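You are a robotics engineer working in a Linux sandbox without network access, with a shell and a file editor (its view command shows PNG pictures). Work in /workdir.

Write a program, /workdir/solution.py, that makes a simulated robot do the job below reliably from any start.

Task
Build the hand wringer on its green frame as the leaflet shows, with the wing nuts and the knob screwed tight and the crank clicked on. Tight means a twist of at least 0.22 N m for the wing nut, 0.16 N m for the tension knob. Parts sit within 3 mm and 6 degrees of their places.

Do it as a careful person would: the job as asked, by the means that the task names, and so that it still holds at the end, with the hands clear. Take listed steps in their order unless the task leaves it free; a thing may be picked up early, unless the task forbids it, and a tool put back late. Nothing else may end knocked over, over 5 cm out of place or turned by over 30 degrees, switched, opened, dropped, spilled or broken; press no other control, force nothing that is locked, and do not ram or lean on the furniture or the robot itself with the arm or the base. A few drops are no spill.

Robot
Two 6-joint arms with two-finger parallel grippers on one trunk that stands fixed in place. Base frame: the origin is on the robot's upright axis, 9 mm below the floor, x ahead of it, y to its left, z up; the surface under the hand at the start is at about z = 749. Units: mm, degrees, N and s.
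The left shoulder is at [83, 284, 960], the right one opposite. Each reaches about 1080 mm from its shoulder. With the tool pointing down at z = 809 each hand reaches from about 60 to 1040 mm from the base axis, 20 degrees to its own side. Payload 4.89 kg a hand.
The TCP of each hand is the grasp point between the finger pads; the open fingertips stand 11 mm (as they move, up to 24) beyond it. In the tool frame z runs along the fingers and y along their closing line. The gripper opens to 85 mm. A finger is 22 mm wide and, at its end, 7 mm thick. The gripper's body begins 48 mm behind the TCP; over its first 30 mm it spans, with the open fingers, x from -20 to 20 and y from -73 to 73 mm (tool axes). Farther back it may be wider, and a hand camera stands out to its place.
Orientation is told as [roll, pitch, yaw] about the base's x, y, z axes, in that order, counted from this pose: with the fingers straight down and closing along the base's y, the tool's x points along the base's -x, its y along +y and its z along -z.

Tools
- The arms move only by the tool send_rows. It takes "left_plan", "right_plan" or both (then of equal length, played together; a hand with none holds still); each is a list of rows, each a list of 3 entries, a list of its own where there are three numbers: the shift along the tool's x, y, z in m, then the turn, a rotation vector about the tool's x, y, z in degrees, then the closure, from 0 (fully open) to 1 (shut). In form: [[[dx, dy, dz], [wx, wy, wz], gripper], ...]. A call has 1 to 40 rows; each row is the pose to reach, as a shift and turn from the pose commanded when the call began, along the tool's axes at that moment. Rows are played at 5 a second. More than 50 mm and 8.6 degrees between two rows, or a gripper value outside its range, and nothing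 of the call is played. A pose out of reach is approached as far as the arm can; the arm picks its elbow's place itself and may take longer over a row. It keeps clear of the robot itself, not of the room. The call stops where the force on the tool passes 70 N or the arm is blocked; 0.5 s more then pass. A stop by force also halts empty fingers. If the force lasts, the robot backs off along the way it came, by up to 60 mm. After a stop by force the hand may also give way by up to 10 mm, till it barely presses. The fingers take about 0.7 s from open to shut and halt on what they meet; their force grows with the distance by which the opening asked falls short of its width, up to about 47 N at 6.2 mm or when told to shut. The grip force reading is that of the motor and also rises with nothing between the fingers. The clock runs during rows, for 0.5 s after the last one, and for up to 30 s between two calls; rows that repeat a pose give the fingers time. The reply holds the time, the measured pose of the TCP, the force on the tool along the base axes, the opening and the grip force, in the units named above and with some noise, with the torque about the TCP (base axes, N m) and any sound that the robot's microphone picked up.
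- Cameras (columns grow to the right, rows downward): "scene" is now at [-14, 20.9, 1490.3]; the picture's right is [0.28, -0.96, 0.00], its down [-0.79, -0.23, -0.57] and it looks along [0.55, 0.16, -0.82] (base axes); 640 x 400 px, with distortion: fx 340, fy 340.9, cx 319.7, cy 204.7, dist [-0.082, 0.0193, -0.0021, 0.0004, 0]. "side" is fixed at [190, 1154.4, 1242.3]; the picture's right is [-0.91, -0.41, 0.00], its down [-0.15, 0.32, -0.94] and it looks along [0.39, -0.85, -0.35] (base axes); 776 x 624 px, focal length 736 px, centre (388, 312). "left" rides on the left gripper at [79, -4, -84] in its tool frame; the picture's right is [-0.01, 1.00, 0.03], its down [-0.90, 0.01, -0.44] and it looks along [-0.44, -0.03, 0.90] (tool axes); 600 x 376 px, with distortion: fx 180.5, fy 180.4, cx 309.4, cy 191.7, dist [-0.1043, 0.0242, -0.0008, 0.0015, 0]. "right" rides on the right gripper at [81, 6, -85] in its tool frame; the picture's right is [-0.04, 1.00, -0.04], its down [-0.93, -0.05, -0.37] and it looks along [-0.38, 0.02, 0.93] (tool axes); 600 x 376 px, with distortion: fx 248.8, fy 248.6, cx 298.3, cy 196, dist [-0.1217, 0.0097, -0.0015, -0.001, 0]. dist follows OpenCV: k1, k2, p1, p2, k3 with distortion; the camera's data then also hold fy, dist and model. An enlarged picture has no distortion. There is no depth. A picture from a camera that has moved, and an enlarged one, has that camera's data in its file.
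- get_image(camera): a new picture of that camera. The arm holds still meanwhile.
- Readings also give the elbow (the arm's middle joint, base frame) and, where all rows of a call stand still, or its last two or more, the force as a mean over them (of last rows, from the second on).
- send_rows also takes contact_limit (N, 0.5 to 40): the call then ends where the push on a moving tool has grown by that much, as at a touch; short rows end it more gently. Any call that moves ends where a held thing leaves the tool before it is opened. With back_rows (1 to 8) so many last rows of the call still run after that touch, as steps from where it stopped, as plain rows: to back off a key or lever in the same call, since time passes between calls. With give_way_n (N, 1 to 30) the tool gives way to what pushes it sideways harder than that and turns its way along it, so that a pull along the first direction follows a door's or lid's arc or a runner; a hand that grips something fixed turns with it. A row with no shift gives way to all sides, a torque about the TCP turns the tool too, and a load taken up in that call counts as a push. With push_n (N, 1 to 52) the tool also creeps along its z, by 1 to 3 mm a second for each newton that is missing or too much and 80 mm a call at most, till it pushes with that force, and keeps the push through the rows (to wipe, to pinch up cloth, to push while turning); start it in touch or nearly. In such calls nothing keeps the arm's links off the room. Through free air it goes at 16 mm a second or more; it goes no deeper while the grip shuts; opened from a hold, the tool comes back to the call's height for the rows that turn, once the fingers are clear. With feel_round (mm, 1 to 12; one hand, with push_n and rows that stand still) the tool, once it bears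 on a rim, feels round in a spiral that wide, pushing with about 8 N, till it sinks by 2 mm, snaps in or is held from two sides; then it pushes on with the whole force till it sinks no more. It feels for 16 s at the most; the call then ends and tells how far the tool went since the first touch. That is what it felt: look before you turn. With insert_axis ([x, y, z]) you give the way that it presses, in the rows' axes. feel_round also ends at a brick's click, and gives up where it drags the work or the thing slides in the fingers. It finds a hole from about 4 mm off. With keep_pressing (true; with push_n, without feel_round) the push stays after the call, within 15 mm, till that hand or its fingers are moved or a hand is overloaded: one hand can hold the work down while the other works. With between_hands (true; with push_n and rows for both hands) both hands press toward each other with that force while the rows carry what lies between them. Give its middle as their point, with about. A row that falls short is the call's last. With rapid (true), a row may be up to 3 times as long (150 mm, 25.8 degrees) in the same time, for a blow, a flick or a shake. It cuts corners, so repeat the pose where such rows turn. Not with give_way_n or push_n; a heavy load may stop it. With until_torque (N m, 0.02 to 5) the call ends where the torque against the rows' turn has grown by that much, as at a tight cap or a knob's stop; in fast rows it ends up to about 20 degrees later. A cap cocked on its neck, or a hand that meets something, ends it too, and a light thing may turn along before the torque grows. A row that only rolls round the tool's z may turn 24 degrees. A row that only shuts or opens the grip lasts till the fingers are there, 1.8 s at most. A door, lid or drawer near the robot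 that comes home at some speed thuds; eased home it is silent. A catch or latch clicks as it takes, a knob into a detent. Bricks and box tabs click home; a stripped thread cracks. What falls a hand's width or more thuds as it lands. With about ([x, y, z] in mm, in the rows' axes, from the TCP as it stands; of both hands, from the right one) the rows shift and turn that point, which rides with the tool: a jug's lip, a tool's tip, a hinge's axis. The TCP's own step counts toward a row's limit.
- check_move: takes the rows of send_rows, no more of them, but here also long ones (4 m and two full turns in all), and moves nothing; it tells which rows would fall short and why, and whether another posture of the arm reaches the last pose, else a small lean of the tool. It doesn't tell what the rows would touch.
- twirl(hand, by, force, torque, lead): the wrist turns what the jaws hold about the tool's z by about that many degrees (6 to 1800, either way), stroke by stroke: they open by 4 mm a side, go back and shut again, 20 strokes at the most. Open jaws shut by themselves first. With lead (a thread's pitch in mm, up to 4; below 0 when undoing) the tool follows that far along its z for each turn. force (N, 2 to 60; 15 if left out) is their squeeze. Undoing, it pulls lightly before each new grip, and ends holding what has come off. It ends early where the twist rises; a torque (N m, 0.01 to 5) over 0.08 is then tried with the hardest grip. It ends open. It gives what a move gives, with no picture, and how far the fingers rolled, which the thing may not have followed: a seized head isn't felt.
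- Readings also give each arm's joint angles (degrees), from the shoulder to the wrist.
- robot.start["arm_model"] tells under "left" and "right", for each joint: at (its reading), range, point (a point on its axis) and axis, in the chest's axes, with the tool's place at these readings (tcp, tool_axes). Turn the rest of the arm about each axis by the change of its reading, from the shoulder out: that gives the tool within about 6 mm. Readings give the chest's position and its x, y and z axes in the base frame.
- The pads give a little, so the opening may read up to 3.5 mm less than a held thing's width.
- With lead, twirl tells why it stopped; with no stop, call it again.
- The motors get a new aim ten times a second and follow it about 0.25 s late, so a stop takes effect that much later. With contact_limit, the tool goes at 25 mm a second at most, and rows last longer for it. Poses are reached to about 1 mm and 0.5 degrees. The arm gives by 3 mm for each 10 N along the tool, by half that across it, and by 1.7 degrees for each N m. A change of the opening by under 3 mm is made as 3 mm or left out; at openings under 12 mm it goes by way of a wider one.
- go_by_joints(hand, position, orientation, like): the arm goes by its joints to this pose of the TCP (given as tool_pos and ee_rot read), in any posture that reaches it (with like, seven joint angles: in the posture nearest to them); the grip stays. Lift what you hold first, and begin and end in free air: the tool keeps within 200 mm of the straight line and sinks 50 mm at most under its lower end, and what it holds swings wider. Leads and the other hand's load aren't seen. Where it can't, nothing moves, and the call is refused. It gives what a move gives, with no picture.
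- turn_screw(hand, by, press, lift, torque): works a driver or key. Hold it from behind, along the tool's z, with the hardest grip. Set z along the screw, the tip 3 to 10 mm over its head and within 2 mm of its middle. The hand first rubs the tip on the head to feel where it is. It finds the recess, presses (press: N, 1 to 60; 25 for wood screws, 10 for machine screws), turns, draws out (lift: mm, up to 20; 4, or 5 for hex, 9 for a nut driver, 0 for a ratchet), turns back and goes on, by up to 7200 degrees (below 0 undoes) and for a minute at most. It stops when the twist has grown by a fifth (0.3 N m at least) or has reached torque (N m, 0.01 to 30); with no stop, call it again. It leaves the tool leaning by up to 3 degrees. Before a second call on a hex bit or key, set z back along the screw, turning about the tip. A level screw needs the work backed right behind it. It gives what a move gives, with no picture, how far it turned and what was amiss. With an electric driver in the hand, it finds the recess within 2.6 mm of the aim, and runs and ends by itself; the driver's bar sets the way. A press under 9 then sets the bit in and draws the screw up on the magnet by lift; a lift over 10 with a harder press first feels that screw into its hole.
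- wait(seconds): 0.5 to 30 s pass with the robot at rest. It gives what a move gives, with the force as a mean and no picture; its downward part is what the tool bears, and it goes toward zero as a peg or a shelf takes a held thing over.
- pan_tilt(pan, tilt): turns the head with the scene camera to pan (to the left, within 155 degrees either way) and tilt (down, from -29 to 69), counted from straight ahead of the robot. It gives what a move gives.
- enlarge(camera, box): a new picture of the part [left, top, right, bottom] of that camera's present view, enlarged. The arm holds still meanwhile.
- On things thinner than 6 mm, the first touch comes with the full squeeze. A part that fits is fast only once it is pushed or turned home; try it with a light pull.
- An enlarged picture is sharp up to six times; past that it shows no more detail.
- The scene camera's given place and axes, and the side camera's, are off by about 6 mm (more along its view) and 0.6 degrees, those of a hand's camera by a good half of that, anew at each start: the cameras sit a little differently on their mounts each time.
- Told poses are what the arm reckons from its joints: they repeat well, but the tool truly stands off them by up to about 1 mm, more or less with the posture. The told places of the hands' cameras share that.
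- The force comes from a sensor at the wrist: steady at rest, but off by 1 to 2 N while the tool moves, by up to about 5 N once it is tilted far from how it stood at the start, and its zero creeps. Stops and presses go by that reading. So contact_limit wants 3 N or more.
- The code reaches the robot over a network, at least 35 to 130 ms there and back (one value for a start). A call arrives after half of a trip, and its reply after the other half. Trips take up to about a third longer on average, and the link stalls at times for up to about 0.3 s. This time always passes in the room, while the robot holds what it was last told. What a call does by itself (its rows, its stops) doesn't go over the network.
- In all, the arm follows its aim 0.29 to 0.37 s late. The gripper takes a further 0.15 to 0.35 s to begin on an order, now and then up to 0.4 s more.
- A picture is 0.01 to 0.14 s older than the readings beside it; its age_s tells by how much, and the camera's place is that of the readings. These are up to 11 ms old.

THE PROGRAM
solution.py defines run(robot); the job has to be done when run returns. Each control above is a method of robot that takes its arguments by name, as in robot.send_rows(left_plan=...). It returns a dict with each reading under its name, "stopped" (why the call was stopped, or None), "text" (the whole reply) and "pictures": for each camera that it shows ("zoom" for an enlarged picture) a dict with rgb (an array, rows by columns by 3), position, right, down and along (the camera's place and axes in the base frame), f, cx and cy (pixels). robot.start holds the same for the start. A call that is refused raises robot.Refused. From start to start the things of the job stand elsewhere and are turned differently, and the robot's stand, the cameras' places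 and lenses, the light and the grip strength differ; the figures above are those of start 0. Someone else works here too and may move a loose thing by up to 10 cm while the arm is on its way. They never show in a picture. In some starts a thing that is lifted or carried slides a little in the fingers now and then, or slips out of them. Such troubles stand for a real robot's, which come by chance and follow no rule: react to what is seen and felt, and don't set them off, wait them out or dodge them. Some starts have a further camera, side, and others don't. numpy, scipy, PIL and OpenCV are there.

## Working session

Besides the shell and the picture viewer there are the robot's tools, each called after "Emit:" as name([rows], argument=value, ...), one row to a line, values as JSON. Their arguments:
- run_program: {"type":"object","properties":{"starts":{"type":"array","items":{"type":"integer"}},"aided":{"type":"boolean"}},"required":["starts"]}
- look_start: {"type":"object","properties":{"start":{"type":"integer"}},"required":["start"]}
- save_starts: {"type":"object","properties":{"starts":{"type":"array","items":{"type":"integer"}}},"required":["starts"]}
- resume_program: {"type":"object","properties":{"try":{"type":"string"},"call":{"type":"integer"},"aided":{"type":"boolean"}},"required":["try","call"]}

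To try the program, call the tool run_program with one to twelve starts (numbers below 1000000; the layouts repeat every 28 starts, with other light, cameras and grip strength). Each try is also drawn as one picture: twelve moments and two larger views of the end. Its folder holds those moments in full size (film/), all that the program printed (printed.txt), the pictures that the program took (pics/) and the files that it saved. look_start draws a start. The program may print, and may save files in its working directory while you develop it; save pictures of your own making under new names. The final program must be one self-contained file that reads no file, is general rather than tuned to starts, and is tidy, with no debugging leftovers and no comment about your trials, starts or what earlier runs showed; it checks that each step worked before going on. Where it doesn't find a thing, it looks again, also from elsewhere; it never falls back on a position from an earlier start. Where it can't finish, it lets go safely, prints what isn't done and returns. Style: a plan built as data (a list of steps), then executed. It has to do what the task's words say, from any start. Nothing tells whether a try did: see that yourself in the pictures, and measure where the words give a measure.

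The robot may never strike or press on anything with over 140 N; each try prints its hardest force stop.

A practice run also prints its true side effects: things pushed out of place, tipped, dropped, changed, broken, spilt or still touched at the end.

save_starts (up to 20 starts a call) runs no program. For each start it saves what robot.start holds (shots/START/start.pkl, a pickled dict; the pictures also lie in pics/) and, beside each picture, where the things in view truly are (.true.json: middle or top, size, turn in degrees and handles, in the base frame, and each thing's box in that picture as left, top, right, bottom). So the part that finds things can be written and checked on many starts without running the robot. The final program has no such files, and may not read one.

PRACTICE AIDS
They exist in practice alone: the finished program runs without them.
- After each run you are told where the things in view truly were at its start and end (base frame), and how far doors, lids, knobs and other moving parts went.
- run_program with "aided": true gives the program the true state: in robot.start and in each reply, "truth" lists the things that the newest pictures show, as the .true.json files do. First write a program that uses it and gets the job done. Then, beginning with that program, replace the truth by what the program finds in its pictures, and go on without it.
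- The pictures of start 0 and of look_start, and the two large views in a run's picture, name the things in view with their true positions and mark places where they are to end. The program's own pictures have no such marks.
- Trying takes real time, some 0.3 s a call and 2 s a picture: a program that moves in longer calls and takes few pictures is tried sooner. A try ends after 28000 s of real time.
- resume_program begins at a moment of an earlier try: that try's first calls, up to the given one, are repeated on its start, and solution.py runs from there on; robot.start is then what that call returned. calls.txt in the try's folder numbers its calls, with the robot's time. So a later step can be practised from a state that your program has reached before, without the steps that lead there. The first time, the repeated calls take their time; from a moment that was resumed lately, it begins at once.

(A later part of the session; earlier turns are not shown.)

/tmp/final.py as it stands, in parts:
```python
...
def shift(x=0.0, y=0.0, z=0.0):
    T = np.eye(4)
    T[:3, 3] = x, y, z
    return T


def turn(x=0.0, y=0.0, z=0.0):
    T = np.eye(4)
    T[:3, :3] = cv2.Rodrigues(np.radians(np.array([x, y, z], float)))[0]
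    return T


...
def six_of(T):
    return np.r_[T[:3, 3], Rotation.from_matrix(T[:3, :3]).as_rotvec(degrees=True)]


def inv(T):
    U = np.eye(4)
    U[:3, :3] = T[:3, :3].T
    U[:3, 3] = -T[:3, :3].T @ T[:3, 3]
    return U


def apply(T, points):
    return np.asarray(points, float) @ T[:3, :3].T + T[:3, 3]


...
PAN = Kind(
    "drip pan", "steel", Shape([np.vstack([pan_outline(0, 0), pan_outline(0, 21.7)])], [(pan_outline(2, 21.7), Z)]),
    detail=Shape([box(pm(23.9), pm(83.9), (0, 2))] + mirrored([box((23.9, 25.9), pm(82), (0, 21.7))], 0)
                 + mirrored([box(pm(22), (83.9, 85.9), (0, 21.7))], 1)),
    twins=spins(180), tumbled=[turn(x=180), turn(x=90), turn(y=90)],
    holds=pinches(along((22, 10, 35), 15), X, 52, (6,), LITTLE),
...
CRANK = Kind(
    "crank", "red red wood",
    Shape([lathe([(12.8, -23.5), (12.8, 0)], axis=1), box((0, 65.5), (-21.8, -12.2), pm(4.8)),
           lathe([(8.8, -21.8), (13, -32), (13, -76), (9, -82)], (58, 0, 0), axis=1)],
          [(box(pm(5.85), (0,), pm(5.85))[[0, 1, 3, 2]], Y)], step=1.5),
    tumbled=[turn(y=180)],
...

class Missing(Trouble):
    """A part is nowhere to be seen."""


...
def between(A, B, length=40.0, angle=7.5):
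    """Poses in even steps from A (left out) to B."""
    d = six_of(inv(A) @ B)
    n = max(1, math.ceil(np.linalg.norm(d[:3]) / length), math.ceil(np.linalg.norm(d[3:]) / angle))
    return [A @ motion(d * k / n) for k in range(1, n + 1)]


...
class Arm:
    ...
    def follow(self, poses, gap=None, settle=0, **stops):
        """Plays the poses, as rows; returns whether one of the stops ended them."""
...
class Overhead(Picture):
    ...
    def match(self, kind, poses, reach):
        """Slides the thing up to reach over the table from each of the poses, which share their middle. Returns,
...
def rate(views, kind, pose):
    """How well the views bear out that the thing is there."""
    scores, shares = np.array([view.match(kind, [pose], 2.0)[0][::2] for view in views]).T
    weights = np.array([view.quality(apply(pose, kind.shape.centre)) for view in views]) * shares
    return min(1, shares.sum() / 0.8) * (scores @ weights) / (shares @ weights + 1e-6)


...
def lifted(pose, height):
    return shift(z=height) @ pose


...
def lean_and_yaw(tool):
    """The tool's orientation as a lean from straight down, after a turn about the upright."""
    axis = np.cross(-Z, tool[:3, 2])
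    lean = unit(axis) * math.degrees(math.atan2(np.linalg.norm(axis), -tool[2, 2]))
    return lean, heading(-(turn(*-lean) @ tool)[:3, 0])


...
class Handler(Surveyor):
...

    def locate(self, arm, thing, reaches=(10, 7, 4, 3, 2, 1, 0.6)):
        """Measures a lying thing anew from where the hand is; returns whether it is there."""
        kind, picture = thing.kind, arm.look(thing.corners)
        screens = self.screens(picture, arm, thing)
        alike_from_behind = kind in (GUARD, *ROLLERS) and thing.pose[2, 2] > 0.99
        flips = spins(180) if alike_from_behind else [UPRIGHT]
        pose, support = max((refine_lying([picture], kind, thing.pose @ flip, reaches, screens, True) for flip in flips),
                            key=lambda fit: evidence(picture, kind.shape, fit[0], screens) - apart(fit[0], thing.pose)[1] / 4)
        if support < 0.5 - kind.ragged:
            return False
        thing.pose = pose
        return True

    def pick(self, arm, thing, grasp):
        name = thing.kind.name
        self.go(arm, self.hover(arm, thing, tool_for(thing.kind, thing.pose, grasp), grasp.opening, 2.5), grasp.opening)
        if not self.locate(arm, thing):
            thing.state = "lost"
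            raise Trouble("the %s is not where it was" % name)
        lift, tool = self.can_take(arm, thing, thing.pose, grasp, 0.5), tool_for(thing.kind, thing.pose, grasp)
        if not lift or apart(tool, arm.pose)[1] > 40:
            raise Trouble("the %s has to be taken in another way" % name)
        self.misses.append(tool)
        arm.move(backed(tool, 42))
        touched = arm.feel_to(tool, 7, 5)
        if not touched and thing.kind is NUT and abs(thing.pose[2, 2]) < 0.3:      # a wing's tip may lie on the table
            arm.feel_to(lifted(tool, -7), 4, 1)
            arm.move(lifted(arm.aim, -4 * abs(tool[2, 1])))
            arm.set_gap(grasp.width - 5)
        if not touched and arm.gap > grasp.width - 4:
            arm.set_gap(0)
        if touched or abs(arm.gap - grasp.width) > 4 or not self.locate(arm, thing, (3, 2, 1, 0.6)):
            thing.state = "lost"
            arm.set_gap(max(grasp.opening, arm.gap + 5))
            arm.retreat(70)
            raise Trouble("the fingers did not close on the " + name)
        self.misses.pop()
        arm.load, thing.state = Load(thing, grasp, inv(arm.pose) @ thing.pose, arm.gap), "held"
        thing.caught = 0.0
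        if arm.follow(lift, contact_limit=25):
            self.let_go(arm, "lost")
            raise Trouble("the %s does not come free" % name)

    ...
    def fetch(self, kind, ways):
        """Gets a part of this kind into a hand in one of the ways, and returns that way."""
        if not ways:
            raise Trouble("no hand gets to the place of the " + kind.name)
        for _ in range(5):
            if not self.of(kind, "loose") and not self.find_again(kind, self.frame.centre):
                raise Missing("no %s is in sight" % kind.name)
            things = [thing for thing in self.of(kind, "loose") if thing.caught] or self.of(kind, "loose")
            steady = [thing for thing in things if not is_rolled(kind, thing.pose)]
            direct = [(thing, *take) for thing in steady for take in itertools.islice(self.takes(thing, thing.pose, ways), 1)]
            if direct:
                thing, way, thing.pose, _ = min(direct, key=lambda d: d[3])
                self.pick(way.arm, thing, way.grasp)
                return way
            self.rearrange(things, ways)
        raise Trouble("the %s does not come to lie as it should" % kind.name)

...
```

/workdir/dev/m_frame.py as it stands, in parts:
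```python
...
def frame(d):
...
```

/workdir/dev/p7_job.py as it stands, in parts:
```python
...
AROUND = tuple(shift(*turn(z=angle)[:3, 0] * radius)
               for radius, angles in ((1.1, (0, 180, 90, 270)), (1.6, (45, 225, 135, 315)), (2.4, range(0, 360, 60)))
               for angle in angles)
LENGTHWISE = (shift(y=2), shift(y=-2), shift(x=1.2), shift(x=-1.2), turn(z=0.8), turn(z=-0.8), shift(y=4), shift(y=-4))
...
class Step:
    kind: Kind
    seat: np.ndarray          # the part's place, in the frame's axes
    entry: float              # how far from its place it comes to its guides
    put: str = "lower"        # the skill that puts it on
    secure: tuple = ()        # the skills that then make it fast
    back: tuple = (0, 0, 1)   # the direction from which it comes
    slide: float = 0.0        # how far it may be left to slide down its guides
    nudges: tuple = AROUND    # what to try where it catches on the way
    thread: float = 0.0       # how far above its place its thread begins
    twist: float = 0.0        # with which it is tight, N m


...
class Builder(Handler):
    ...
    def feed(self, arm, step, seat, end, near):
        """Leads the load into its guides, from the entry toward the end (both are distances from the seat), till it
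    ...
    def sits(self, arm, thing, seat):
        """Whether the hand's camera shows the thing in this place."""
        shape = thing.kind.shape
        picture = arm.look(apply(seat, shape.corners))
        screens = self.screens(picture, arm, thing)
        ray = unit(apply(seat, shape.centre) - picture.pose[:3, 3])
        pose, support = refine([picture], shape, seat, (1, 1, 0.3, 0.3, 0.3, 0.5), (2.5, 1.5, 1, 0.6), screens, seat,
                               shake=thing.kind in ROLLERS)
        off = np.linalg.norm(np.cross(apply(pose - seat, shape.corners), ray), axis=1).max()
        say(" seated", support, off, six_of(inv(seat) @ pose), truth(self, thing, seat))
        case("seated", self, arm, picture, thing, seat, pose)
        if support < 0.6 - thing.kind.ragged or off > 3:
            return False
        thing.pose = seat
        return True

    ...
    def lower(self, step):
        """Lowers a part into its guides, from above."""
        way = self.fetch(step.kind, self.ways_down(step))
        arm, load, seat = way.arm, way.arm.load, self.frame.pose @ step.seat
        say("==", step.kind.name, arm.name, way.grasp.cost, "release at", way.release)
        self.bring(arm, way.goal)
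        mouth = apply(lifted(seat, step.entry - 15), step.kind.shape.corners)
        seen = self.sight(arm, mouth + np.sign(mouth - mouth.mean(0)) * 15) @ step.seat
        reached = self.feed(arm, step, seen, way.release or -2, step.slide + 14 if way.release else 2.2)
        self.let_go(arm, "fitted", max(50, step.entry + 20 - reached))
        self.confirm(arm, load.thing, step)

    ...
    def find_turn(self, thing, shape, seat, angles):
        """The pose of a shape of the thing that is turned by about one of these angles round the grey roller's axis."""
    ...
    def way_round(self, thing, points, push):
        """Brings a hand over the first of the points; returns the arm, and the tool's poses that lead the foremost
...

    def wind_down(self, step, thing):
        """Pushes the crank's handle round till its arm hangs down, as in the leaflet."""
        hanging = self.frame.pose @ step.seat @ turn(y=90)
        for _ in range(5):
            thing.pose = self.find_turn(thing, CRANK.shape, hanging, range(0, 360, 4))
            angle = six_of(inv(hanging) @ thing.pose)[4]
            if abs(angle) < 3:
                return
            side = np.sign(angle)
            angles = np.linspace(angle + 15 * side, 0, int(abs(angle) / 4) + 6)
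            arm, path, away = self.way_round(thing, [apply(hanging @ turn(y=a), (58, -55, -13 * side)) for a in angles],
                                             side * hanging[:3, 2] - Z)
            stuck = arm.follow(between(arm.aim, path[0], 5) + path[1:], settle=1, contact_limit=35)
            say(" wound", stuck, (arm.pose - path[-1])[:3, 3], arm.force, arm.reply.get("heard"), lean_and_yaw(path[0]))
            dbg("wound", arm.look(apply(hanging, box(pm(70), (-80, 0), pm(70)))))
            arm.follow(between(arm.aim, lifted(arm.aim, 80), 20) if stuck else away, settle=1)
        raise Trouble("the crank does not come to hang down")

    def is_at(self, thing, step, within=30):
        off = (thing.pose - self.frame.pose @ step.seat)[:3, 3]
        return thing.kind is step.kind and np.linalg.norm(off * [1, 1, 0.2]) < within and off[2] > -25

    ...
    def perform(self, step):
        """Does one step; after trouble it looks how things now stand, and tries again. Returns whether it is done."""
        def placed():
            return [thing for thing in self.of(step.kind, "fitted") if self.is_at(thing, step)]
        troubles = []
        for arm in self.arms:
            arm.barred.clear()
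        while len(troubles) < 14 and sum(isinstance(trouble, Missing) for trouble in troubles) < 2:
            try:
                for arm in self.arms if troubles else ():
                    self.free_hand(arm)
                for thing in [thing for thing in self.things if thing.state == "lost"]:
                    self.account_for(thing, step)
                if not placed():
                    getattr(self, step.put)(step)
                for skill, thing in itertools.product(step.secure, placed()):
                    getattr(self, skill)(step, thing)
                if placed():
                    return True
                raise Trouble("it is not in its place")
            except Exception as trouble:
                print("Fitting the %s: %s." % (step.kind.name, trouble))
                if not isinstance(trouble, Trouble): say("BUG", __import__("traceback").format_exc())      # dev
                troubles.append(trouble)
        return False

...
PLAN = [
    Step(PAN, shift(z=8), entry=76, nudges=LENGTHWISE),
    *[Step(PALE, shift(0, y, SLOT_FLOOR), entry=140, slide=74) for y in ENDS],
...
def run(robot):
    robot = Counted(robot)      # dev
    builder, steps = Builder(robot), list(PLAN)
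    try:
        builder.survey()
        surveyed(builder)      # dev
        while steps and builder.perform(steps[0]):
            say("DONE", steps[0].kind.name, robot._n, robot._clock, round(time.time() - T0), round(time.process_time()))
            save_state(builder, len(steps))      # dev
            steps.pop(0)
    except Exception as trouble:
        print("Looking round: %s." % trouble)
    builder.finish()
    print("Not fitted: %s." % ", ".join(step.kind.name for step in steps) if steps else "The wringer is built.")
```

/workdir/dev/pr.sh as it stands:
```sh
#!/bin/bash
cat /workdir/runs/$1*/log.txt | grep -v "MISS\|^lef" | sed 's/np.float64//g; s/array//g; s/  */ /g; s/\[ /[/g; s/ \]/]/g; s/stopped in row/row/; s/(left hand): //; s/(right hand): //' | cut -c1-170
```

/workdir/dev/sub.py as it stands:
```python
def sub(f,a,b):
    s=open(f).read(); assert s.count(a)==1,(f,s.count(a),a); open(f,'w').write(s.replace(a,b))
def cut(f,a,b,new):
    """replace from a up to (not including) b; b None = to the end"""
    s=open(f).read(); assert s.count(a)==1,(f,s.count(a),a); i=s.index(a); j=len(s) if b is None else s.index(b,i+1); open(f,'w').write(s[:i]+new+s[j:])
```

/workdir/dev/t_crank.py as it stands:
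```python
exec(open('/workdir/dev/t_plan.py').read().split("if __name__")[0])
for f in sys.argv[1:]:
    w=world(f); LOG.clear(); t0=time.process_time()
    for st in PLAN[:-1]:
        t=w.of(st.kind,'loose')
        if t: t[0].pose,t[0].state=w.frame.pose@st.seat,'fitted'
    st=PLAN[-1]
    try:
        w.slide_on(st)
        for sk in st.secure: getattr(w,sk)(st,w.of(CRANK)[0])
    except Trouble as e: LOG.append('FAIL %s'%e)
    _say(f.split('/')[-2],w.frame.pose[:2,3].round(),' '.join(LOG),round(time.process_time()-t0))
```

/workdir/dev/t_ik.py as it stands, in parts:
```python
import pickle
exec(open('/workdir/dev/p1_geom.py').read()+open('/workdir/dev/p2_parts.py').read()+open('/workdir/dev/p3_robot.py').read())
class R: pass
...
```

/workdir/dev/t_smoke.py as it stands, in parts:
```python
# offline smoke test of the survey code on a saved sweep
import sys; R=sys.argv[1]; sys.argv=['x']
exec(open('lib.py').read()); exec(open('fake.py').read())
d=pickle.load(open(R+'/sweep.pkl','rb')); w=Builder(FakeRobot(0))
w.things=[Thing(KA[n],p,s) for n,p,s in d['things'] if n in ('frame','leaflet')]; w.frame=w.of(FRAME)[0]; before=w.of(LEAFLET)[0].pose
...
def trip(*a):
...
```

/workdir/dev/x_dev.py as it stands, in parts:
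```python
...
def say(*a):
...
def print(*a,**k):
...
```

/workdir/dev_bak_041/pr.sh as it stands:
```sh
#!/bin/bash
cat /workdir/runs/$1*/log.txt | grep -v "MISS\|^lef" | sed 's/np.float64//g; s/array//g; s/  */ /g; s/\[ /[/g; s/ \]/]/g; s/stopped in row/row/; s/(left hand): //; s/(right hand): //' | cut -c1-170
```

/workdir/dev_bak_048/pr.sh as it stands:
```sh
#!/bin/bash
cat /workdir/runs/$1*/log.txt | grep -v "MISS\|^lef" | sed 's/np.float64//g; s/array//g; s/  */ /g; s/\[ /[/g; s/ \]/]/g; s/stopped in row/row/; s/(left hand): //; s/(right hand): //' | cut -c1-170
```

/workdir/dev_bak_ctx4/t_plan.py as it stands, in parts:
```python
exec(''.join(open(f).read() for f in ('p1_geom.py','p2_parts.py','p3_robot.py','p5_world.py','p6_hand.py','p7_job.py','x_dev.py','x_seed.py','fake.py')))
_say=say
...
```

View /tmp/m.png

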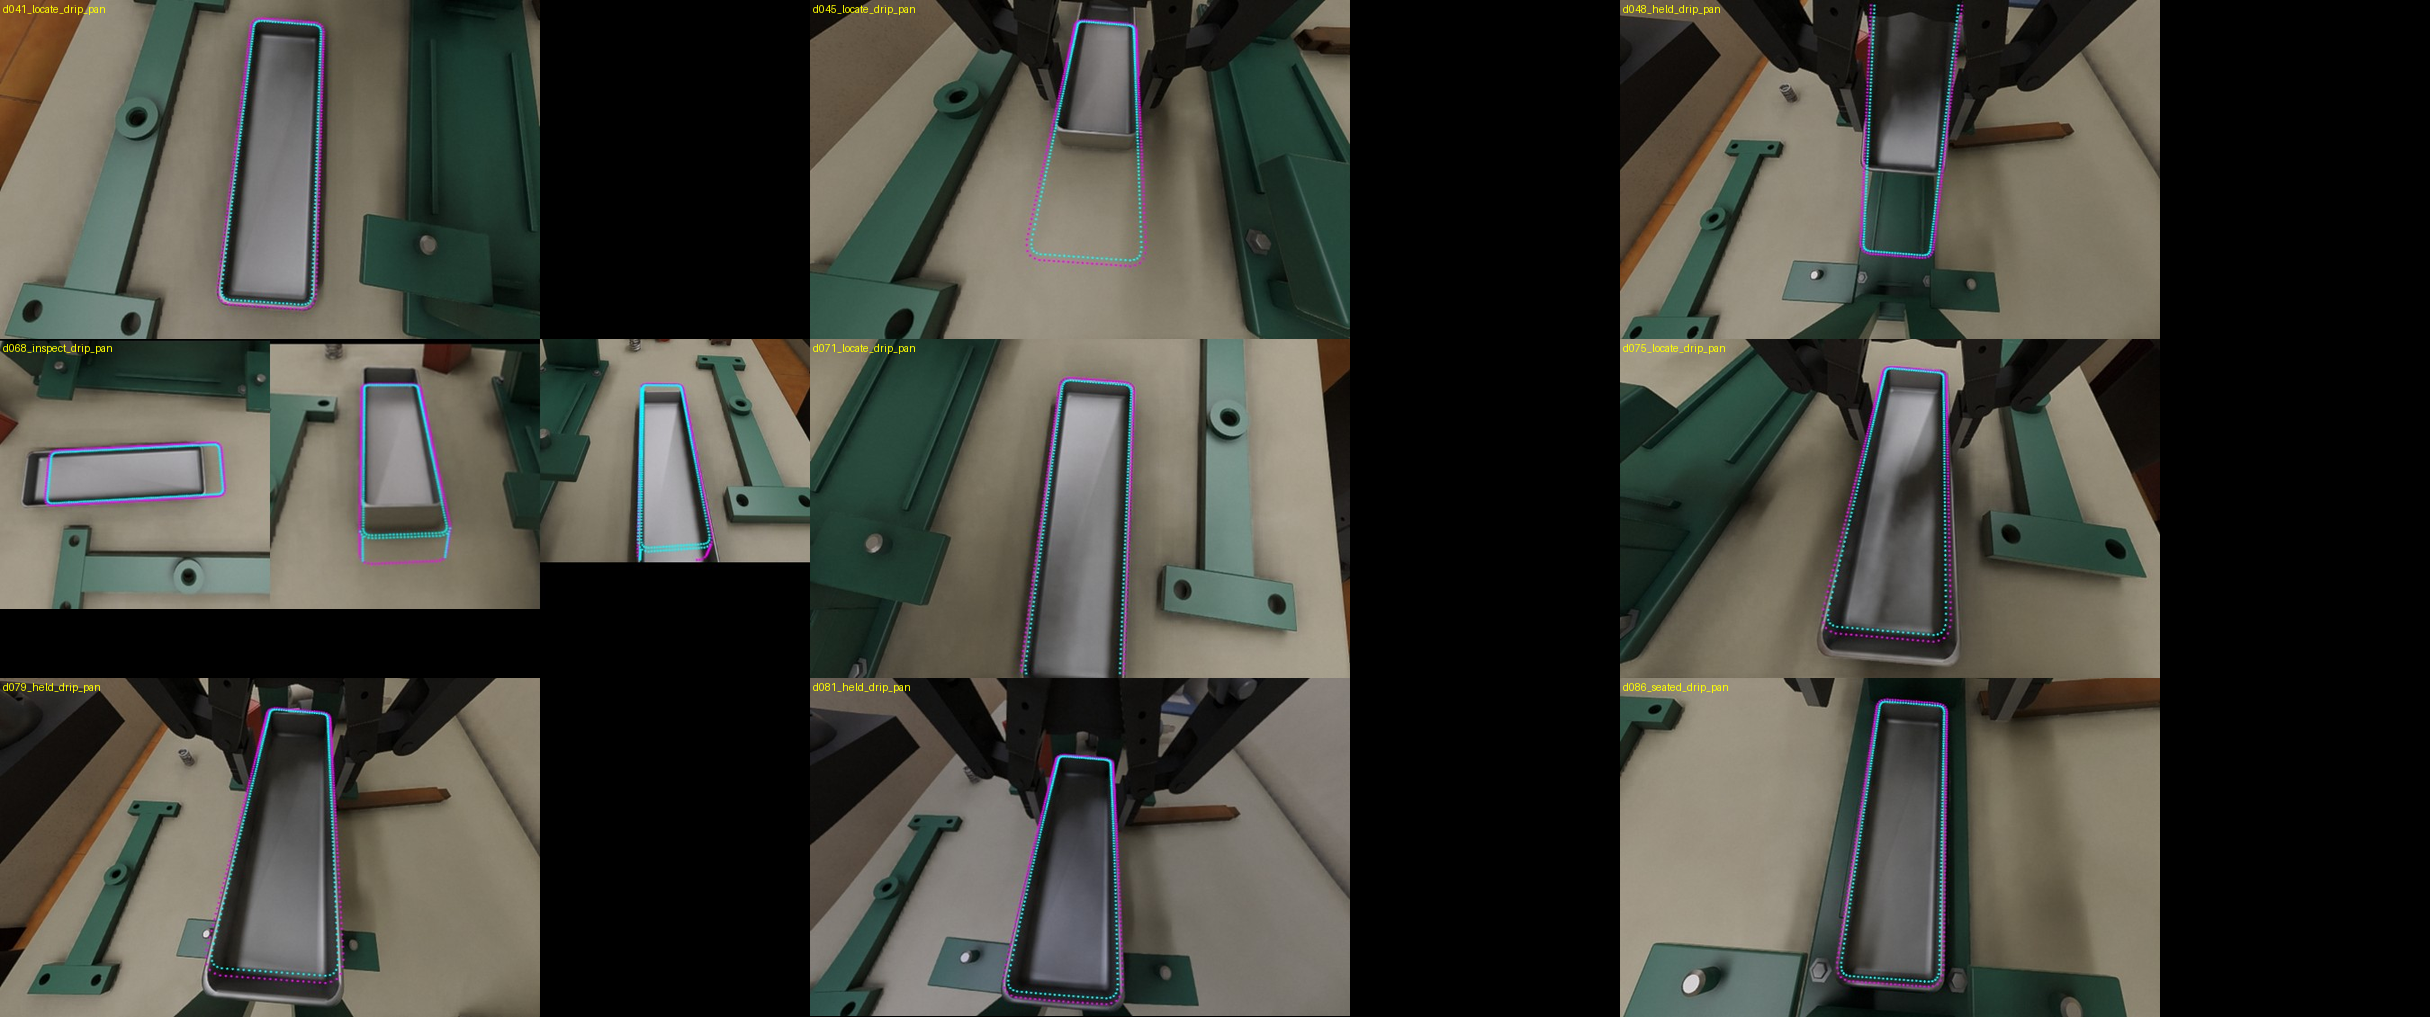

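```bash
cd /workdir/dev && for d in ../runs/0{37,38,39,47,48,50}_start*; do ./pr.sh $(basename $d) | awk -v n=$(basename $d) '/^ feed/{f=$2" "$5} /^ seated/{s=$0} /^DONE drip/{print n, f, s; exit}' | sed 's/_start/ /; s/seated//' | cut -c1-110; done; grep -n "^def shaken" -A16 p1_geom.py; grep -n "^def fit_edges" -A48 p1_geom.py
```

```text
037 230 True 0.07   0.98 0.79 [0.43 0.61 0.1 0.09 0.03 0.05] TRUE[0.2 0.1 1.1]
037 231 True 1.   0.99 0.91 [0.54 0.69 -0.02 0.05 -0.05 0.05] TRUE[0.1 0.3 -0.3]
037 234 True 0.24   1.0 1.28 [1.07 0.48 0.15 0.03 -0.04 0.07] TRUE[0.9 0.8 0.4]
037 235 True 0.57   0.99 0.26 [-0.12 0.13 -0. -0.04 -0.01 0.06] TRUE[-0.2 -0.1 0.4]
037 245 True 0.04   0.98 0.9 [0.52 0.28 0.26 0.23 -0. -0.16] TRUE[-0. 0.2 -0.3]
037 247 True 0.28   0.98 0.68 [0.65 0.01 0.19 0.13 -0.01 0.02] TRUE[0.5 -0.2 0.5]
037 248 True 0.28   0.98 0.28 [-0.05 0.11 0.18 -0. -0.03 0.09] TRUE[0.5 0.6 0.8]
037 249 True 0.1   0.82 1.36 [0.13 -0.4 0.05 0.04 -0.02 -0.73] TRUE[0.5 -0. -0.]
038 224 True 0.58   0.98 0.51 [-0. 0.37 0.26 0.02 0.04 -0.11] TRUE[0.2 1.1 1.3]
038 225 True 0.13   0.99 0.77 [0.03 0.7 -0.03 -0.08 -0.04 0.08] TRUE[-0.5 0.7 0.7]
038 226 True 0.53   0.95 0.91 [0.6 -0.02 -0.19 -0.06 -0.03 0.2] TRUE[0.2 -0.3 0.3]
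038 227 True 0.04   0.98 1.0 [0.58 -0.38 0.19 0.1 -0.03 0.21] TRUE[1.2 0. 0.6]
038 228 True 0.02   0.98 0.97 [0.3 0.65 0.14 0.07 -0.02 -0.2] TRUE[0.2 0.3 0.6]
038 229 True 0.22   0.99 0.68 [-0.54 0.42 -0.13 0.03 -0.06 -0.] TRUE[-0.8 0.7 0.9]
038 232 False 0.61   0.98 1.14 [-0.37 0.81 0.11 0.09 -0.05 0.2] TRUE[-0.7 1.1 -0.]
038 236 True 0.17   0.97 0.53 [0.33 0.34 0.05 -0. -0.02 -0.04] TRUE[0.2 0.1 1.3]
039 237 True 0.2   0.98 0.9 [-0.04 0.83 0.26 0.03 -0.04 -0.04] TRUE[0.7 0.8 1.]
039 238 True 0.21   0.98 1.02 [0.45 -0.26 0.12 0.03 0. 0.33] TRUE[0.7 -0.3 0.8]
039 239 True -0.09   0.92 1.14 [0.58 0.64 -0.16 -0.01 -0. 0.22] TRUE[1.3 0.2 0.5]
039 240 True 0.23   0.99 0.48 [0.08 -0.01 0.31 0.12 -0.03 0.25] TRUE[0.6 -0.7 0.4]
039 241 True 0.32   0.98 0.93 [0.78 -0.42 -0.1 0.07 -0.02 0.01] TRUE[0.7 -1. 0.8]
039 243 True 0.16   0.97 0.79 [0.26 0.71 0.15 0.05 -0.07 0.03] TRUE[-0.6 0.9 0.7]
039 244 True 0.56   0.99 0.42 [0.04 -0.43 0.4 -0. 0.01 -0.13] TRUE[-0.1 -0.6 0.8]
047 270 True 0.11   0.99 0.42 [0.13 -0.29 0.26 -0.02 -0.03 -0.14] TRUE[0.1 -0.9 1.1]
047 273 True 0.37   0.87 0.43 [-0.1 0.39 -0.1 -0.08 0. 0.06] TRUE[-0.4 -1.3 -0.]
047 274 True -0.06   0.8 0.39 [0.04 -0.29 0.31 0.22 -0.03 0.03] TRUE[0.5 0.5 0.8]
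047 275 True 0.55   0.98 1.03 [0.23 0.93 0.21 0.11 -0.02 0.04] TRUE[0.5 0.2 -0.2]
047 276 True 0.07   0.98 0.61 [-0.27 -0.3 -0.08 0.06 -0.03 0.14] TRUE[0.7 -0.2 0.6]
047 277 False -0.55   0.99 0.68 [0.29 -0.5 0.02 -0.09 -0.03 0.12] TRUE[0.4 -0.4 0.9]
047 5033 True -0.23   1.0 0.62 [-0.06 -0.21 -0.12 -0.05 -0.03 -0.31] TRUE[0. 0.8 -0.1]
047 5044 True 0.31   0.98 0.49 [0.13 0.06 -0.1 -0.14 0. -0.22] TRUE[0.2 0.2 0.7]
048 273 True 0.05   0.99 0.92 [0.36 -0.52 0.01 -0.04 0. 0.24] TRUE[0.6 -0.3 -0.1]
048 278 True -0.02   0.99 0.32 [0.07 -0.05 -0.13 -0.07 -0.01 -0.14] TRUE[-1.3 0.8 -0.5]
048 279 True 0.18   0.83 1.0 [-0.42 -0.59 -0.13 0.12 -0.04 0.2] TRUE[2.4 -0.8 0.5]
048 280 True 0.35   0.98 0.28 [0.25 -0.03 0.3 -0.06 -0.05 -0.02] TRUE[-0. -0.4 0.1]
048 281 True 0.52   0.97 1.16 [1.1 0.02 0.45 0.14 0.01 -0.04] TRUE[1.5 0.3 1.4]
048 282  
048 283 True 1.87   0.99 0.79 [-0.34 0.27 -0.24 0.08 -0.03 0.24] TRUE[-0.7 0.7 0.6]
048 301 True 0.47   0.98 0.35 [0.03 0.33 -0.24 0.01 -0.01 0.12] TRUE[0.7 0.6 0.9]
050 292 True 0.45   0.98 0.53 [0.21 -0.31 0.01 -0.04 -0.02 0.14] TRUE[0.3 0.7 1.2]
050 293 True 0.59   0.97 0.97 [0.65 0.44 0.07 0.02 -0.01 0.13] TRUE[1.5 0.7 0.3]
050 294 True -0.06   0.98 0.31 [0.13 -0.02 0.21 0.06 -0.06 -0.1] TRUE[0.1 -0.2 0.7]
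050 295 False -0.22   0.98 0.84 [0.47 0.51 0.25 0.07 -0.02 -0.07] TRUE[0. 1. -0.5]
050 296 True 0.16   0.99 1.11 [-0.05 1.11 -0.07 0.08 -0.03 0.05] TRUE[0.6 0.4 -0.1]
050 297 True 0.08   0.97 1.2 [0.67 -0.71 -0.38 0.05 -0.03 -0.13] TRUE[0.1 -0.3 0.3]
050 298 True 2.18   0.86 0.62 [0.32 -0.62 0.84 -0.41 0.03 0.19] TRUE[1.1 -0.9 2.9]
050 299 True 0.09   0.99 1.26 [0.57 -0.77 0. 0.03 -0.03 -0.25] TRUE[1.2 -0.4 0.8]
349:def shaken(fit, views, shape, place, spread, screens):
350-    """The best of a fit and of further fits from close by, as it may have caught on a neighbouring edge;
351-    a large shape may also have caught with its long edges alone, far from its place."""
352-    def refit(start):
353-        return fit_edges(views, shape, place, spread, (1.2, 0.8, 0.6), screens, start)
354-
355-    def worth(other):
356-        return sum(evidence(picture, shape, picture.pose @ place(other.x, picture), screens) for picture in views)
357-    sizes = np.r_[[1.6] * 3, [min(8, 100 / shape.radius)] * 3, np.zeros(len(spread) - 6)]
358-    steps = np.diag(sizes)[(np.array(spread) >= 1) & (sizes > 0)]
359-    if shape.radius > 45:
360-        rivals = [refit(max((fit.x + k * step for k in range(-12, 13) if abs(k) > 1),
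361-                            key=lambda x: promise(views[0], shape, place(x, views[0]), screens[-1:]))) for step in steps]
362-        fit = max([fit] + rivals, key=lambda other: worth(other) + 15 * (other is fit))
363-    return max([fit] + [refit(fit.x + sign * step) for step in steps for sign in (-1, 1)], key=lambda other: other.merit)
364-
365-
321:def fit_edges(views, shape, place, spread, reaches, screens=(), start=0.0):
322-    """Finds the numbers x for which the shape, at place(x, picture) in each camera's axes, lies on the pictures'
323-    edges. spread tells how far each number may be from zero; reaches (mm) are the search widths, round by round."""
324-    x, spread = np.zeros(len(spread)) + start, np.asarray(spread, float)
325-    for reach in reaches:
326-        matches = [(picture, edge_matches(picture, shape, place(x, picture), reach, screens)) for picture in views]
327-        matches = [(picture, *match) for picture, match in matches if match]
328-        for narrowing in (0.7, 0.5, 0.35, 0.3):
329-            lhs, rhs, held, shown = np.diag(1 / spread ** 2), -x / spread ** 2, np.zeros(2), np.full(2, 1e-9)
330-            for picture, index, normal, outline, found, trust, width in matches:
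331-                def across(y):
332-                    return (picture.pixels(apply(place(y, picture), shape.points[index])) * normal).sum(1)
333-                now = across(x)
334-                slope = np.stack([(across(x + 0.01 * e) - now) / 0.01 for e in np.eye(len(x))], 1)
335-                miss = found - now[:, None]
336-                vote = trust * np.exp(-0.5 * (miss / max(width * narrowing, 0.7)) ** 2)
337-                pick = vote.argmax(1)[:, None]
338-                miss, vote = np.take_along_axis(miss, pick, 1)[:, 0], np.take_along_axis(vote, pick, 1)[:, 0]
339-                length = shape.weight[index]
340-                lhs += slope.T @ (slope * (0.5 * vote * length)[:, None])
341-                rhs += slope.T @ (miss * 0.5 * vote * length)
342-                met = np.abs(miss) < max(1.5, width / 2)
343-                held += (length * outline * np.minimum(1, 3 * vote)) @ met, length @ np.sqrt(vote)
344-                shown += length @ outline, length.sum()
345-            x = x + np.linalg.solve(lhs, rhs)
346-    return Fit(x, *held / shown)
347-
348-
349-def shaken(fit, views, shape, place, spread, screens):
350-    """The best of a fit and of further fits from close by, as it may have caught on a neighbouring edge;
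351-    a large shape may also have caught with its long edges alone, far from its place."""
352-    def refit(start):
353-        return fit_edges(views, shape, place, spread, (1.2, 0.8, 0.6), screens, start)
354-
355-    def worth(other):
356-        return sum(evidence(picture, shape, picture.pose @ place(other.x, picture), screens) for picture in views)
357-    sizes = np.r_[[1.6] * 3, [min(8, 100 / shape.radius)] * 3, np.zeros(len(spread) - 6)]
358-    steps = np.diag(sizes)[(np.array(spread) >= 1) & (sizes > 0)]
359-    if shape.radius > 45:
360-        rivals = [refit(max((fit.x + k * step for k in range(-12, 13) if abs(k) > 1),
361-                            key=lambda x: promise(views[0], shape, place(x, views[0]), screens[-1:]))) for step in steps]
362-        fit = max([fit] + rivals, key=lambda other: worth(other) + 15 * (other is fit))
363-    return max([fit] + [refit(fit.x + sign * step) for step in steps for sign in (-1, 1)], key=lambda other: other.merit)
364-
365-
366-def refine(views, shape, pose, spread, reaches, screens=(), axes=None, shake=False):
367-    """The shape's pose fitted to the pictures, and the fit's support. The six spreads count about the shape's
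368-    middle, along the given axes (those of the base if none are given)."""
369-    pivot = shift(*apply(pose, shape.centre))
```

```bash
cd /workdir/dev && grep -n "^def best_pose" -A40 p4_see.py; for d in ../runs/0{37,38,39,40,41,47,48,50}_start*; do ./pr.sh $(basename $d) | grep "^ inspect" | awk -v n=$(basename $d) '{print n,$0}'; done | grep -E "TRUE\[[^ ]+ [^ ]+ -?([3-9]|[1-9][0-9])\." | cut -c1-140 | head -20;  for d in ../runs/0{37,38,39,40,41,47,48,50}_start*; do ./pr.sh $(basename $d) | grep "^ inspect"; done | wc -l
```

```text
230:def best_pose(views, kind, guess, screens):
231-    """How the thing lies, on whichever face or propped up, by close views from several sides; and that fit's support."""
232-    shape, pictures = kind.shape, [view.source for view in views]
233-    middle = apply(guess, shape.centre)
234-    steepest = max(views, key=lambda view: view.quality(middle))
235-    starts = [guess]
236-    for face in kind.faces + kind.tumbled:
237-        matches = sorted(steepest.match(kind, lying(kind, [face], middle[:2], steepest.level), 25), key=lambda m: -m[0])
238-        for _ in range(2):
239-            starts += [pose for _, pose, _ in matches[:1]]
240-            matches = [m for m in matches if all(apart(m[1], starts[-1] @ twin)[1] > 50 for twin in kind.twins)]
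241-
242-    def worth(fit):
243-        edges = sum(evidence(picture, kind.detail, fit[0], screens) for picture in pictures)
244-        return max(edges, 1) * fit[1] * rate(views, kind, fit[0]) ** 2
245-    flat = sorted((refine_lying(pictures, kind, start, (5, 3, 2, 1, 0.6), screens) for start in starts), key=worth)
246-    ray = (steepest.pose[:3, 3] - middle) / (steepest.pose[2, 3] - middle[2])
247-    propped = max((refine(pictures, shape, shift(*ray * height) @ pose, (6, 6, 6, 12, 12, 12), (8, 5, 4, 3, 2, 1, 0.6), screens)
248-                   for pose, _ in flat[-4:] for height in (2, 10)), key=worth)
249-    say("  best pose", [(round(worth(f)), round(f[1], 2), round(rate(views, kind, f[0]), 2), f[0][2, :3].round(1).tolist()) for f in flat[-4:] + [propped]])      # dev
250-    pose, support = propped if worth(propped) > 1.4 * worth(flat[-1]) else flat[-1]
251-    if kind is SPRING:      # its coils tell more than its outline
252-        support = np.mean([promise(picture, kind.detail, inv(picture.pose) @ pose, ()) for picture in pictures]) ** 2
253-    return pose, support
037_start245  inspect wing nut 0.88 0.74 [954.81 282.75 756.53] [0. 0.82 -0.57] TRUE[-2.5 -2.3 -3.5]
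038_start224  inspect dark bearing block 0.85 0.62 [654.24 -7.86 763.7] [-0.6 0. -0.8] TRUE[1. -3.2 -3.1]
040_start250  inspect dark bearing block 0.88 0.54 [366.35 276.8 748.95] [-0.6 0. -0.8] TRUE[-0.3 3.4 -4.4]
040_start250  inspect dark bearing block 0.88 0.57 [486.34 186.33 748.31] [-0.6 -0. -0.8] TRUE[-2.2 -1.9 -3.7]
040_start251  inspect pale bearing block 0.12 0.03 [912.93 721.24 774.13] [0.38 0.78 -0.49] TRUE[-64.9 53.8 99.9]
040_start251  inspect pale bearing block 0.11 0.03 [905.6 717.58 777.17] [0.32 0.78 -0.54] TRUE[-56.6 55.4 95.8]
040_start251  inspect pale bearing block 0.89 0.39 [530.15 61.21 748.32] [0. -0. -1.] TRUE[70.9 237.8 57.7]
040_start252  inspect pressure bar 0.56 0.56 [683.44 242.66 750.36] [0.47 -0. 0.88] TRUE[131.6 91.3 13.6]
040_start252  inspect pressure bar 0.54 0.5 [684.75 241.76 751.5] [0.52 0. 0.86] TRUE[130.3 92.2 12.5]
040_start252  inspect pressure bar 0.54 0.5 [684.12 239.97 751.4] [0.52 -0. 0.86] TRUE[130.9 94. 12.6]
040_start252  inspect pressure bar 0.57 0.51 [681.33 209.65 752.52] [0.51 0. 0.86] TRUE[133.7 124.4 11.5]
040_start252  inspect pressure bar 0.65 0.54 [688.47 251.13 759.24] [-0.8 -0. -0.6] TRUE[126.5 82.9 4.8]
040_start252  inspect pressure bar 0.55 0.51 [680.55 204.68 752.69] [0.52 0.01 0.86] TRUE[134.5 129.3 11.3]
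040_start252  inspect pressure bar 0.56 0.56 [683.72 245.45 750.76] [0.47 0. 0.88] TRUE[131.3 88.5 13.2]
040_start252  inspect pressure bar 0.55 0.5 [681.21 210.52 752.28] [0.51 0.01 0.86] TRUE[133.8 123.5 11.7]
040_start252  inspect pressure bar 0.56 0.58 [681.07 222.7 750.94] [0.4 0. 0.92] TRUE[133.9 111.3 13.1]
040_start252  inspect pressure bar 0.46 0.37 [673.13 233.04 777.37] [-1. -0. 0.02] TRUE[141.9 101. -13.4]
040_start252  inspect wing nut 0.21 0.36 [642.32 667.53 754.5] [-0.16 0.99 -0.] TRUE[-194.3 -776.5 3.5]
040_start252  inspect wing nut 0.47 0.42 [535.37 -25.86 765.3] [-0.44 0.86 0.26] TRUE[-86.1 -81.5 -8.1]
040_start254  inspect coil spring 0.64 0.47 [280.82 -122.33 758.94] [0.13 0.05 0.99] TRUE[-35.8 46.3 -7.9]
376
```

```bash
cd /workdir/dev && PYTHONPATH=. python3 - <<'E'
from sub import *
f='p7_job.py'
cut(f,'    def wind_down(self','    def is_at(self','''    def wind_down(self, step, thing):
        """Pushes the crank's handle round till its arm hangs down, as in the leaflet; beyond that if it springs back."""
        hanging, side, beyond = self.frame.pose @ step.seat @ turn(y=90), 0, 0
        for pushes in range(8):
            thing.pose = self.find_turn(thing, CRANK.shape, hanging, range(0, 360, 4))
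            angle = six_of(inv(hanging) @ thing.pose)[4]
            if abs(angle) < 2.2 + pushes / 2:
                return
            side, beyond = np.sign(angle), min(beyond + abs(angle), 15) * (angle * side > 0)
            angles = np.linspace(angle + 15 * side, -beyond * side, int((abs(angle) + beyond) / 4) + 6)
            arm, path, away = self.way_round(thing, [apply(hanging @ turn(y=a), (58, -55, -13 * side)) for a in angles],
                                             side * hanging[:3, 2] - Z)
            stuck = arm.follow(between(arm.aim, path[0], 5) + path[1:], settle=1, contact_limit=25)
            say(" wound", beyond, stuck, (arm.pose - path[-1])[:3, 3], arm.force, arm.reply.get("heard"), lean_and_yaw(path[0]))
            arm.follow(between(arm.aim, lifted(arm.aim, 80), 20) if stuck else away, settle=1)
        raise Stubborn("the crank is on, but does not come to hang down")

''')
sub('p3_robot.py','''class Missing(Trouble):
    """A part is nowhere to be seen."""''','''class Stubborn(Trouble):
    """Trouble that has outlasted many tries, as when a part is nowhere to be seen."""''')
sub('p6_hand.py','raise Missing(','raise Stubborn(')
sub(f,'isinstance(trouble, Missing)','isinstance(trouble, Stubborn)')
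sub(f,'''        reached = self.feed(arm, step, seen, way.release or -2, step.slide + 14 if way.release else 2.2)''',
'''        reached = self.feed(arm, step, seen, way.release or -2, step.slide + 14 if way.release else step.near)''')
sub(f,'''    nudges: tuple = AROUND ''','''    near: float = 2.2         # how near to its place it has to come before it meets something
    nudges: tuple = AROUND ''')
sub(f,"Step(PAN, shift(z=8), entry=76, nudges=LENGTHWISE)","Step(PAN, shift(z=8), entry=76, near=1.3, nudges=LENGTHWISE)")
sub(f,'''        if support < 0.6 - thing.kind.ragged or off > 3:
''','''        on_a_rib = thing.kind is PAN and (pose - seat)[2, 3] > 0.6
        if support < 0.6 - thing.kind.ragged or off > 3 or on_a_rib:
''')
sub('p4_see.py','''        return max(edges, 1) * fit[1] * rate(views, kind, fit[0]) ** 2
''','''        sunk = apply(fit[0], shape.corners)[:, 2].min() < steepest.level - 4
        return 0 if sunk else max(edges, 1) * fit[1] * rate(views, kind, fit[0]) ** 2
''')
sub(f,'''print("Not fitted: %s." %''','''print("Not finished: %s." %''')
E
grep -n "Missing" *.py | head; ./build.sh $(cat PARTS) x_dev.py; python3 strip.py /tmp/final.py; for d in ../runs/0{37,38,39,47,48,50}_start*; do ./pr.sh $(basename $d) | awk -v n=$(basename $d) '/^ grip False/{g=1;next} g&&/^ locate/{print n,$0} {g=0}'; done | python3 -c "
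import sys,re,collections,numpy as np
D=collections.defaultdict(list)
for l in sys.stdin:
    m=re.match(r'(\S+)\s+locate (.*) (left|right) (\S+) \[(.*)\]',l); v=np.array(m[5].split(),float); D[m[2]].append((float(m[4]),np.linalg.norm(v[:2]),m[1]))
for k,v in D.items():
    s=np.array([x[0] for x in v]); d=np.array([x[1] for x in v]); print(k,len(v),np.sort(s)[:5],np.sort(d)[::-1][:5].round(1))
"
```

```text
unknown set()
unused set() set()
2425 lines; over 140: []
drip pan 53 [0.54 0.6  0.64 0.64 0.65] [13.3  2.5  2.3  2.2  2. ]
pale bearing block 102 [0.74 0.75 0.76 0.77 0.77] [1.7 1.6 1.2 1.2 1.2]
grey roller 48 [0.71 0.71 0.72 0.72 0.72] [0.8 0.8 0.8 0.7 0.7]
white roller 48 [0.69 0.71 0.73 0.73 0.74] [1.2 1.  1.  0.9 0.8]
dark bearing block 111 [0.65 0.67 0.7  0.7  0.7 ] [1.3 1.2 1.2 1.1 1.1]
coil spring 95 [0.64 0.64 0.65 0.65 0.66] [2.3 2.3 2.2 2.2 2.1]
pressure bar 50 [0.68 0.72 0.73 0.75 0.76] [2.7 2.7 2.6 2.4 2.4]
gear guard 56 [0.76 0.8  0.81 0.82 0.83] [1.  1.  0.9 0.8 0.8]
top bridge 55 [0.81 0.81 0.82 0.82 0.83] [1.3 1.  0.8 0.8 0.8]
wing nut 155 [0.69 0.8  0.81 0.82 0.82] [1.9 1.7 1.6 1.5 1.4]
tension knob 55 [0.65 0.65 0.66 0.71 0.73] [1.9 1.9 1.8 1.5 1.5]
feed board 103 [0.83 0.85 0.85 0.85 0.85] [1.7 1.4 1.2 1.2 1.1]
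crank 46 [0.69 0.77 0.78 0.78 0.8 ] [1.2 1.1 1.  1.  1. ]
```

```bash
cd /workdir/dev && PYTHONPATH=. python3 - <<'E'
from sub import *
f='p6_hand.py'
sub(f,"def locate(self, arm, thing, reaches=(10, 7, 4, 3, 2, 1, 0.6)):","def locate(self, arm, thing, reaches=(10, 7, 4, 3, 2, 1, 0.6), least=0.5):")
sub(f,"        if support < 0.5 - kind.ragged:\n            return False\n        thing.pose = pose","        if support < least - kind.ragged:\n            return False\n        thing.pose = pose")
sub(f,"self.locate(arm, thing, (3, 2, 1, 0.6))","self.locate(arm, thing, (3, 2, 1, 0.6), 0.57)")
E
./build.sh $(cat PARTS) x_dev.py; python3 strip.py /tmp/final.py; timeout 300 python3 t_crank.py ../runs/037_start23[01]/state_cal.pkl; timeout 500 python3 t_smoke.py ../runs/031_start204 2>&1 | tail -2
```

```text
unknown set()
unused set() set()
2425 lines; over 140: []
037_start230 [552. 225.] crank:r0 Wr[15.  1.  5.] Wr[15.  1.  5.] 3
037_start231 [735. 120.] crank:r0 Wr[15. -1. -4.] Wr[15. -1. -4.] 2
 inspect wing nut 0.86 0.65 [445.83 345.76 757.2 ] [-0.19  0.98  0.  ] 
True [444.93 345.77 757.58]
```

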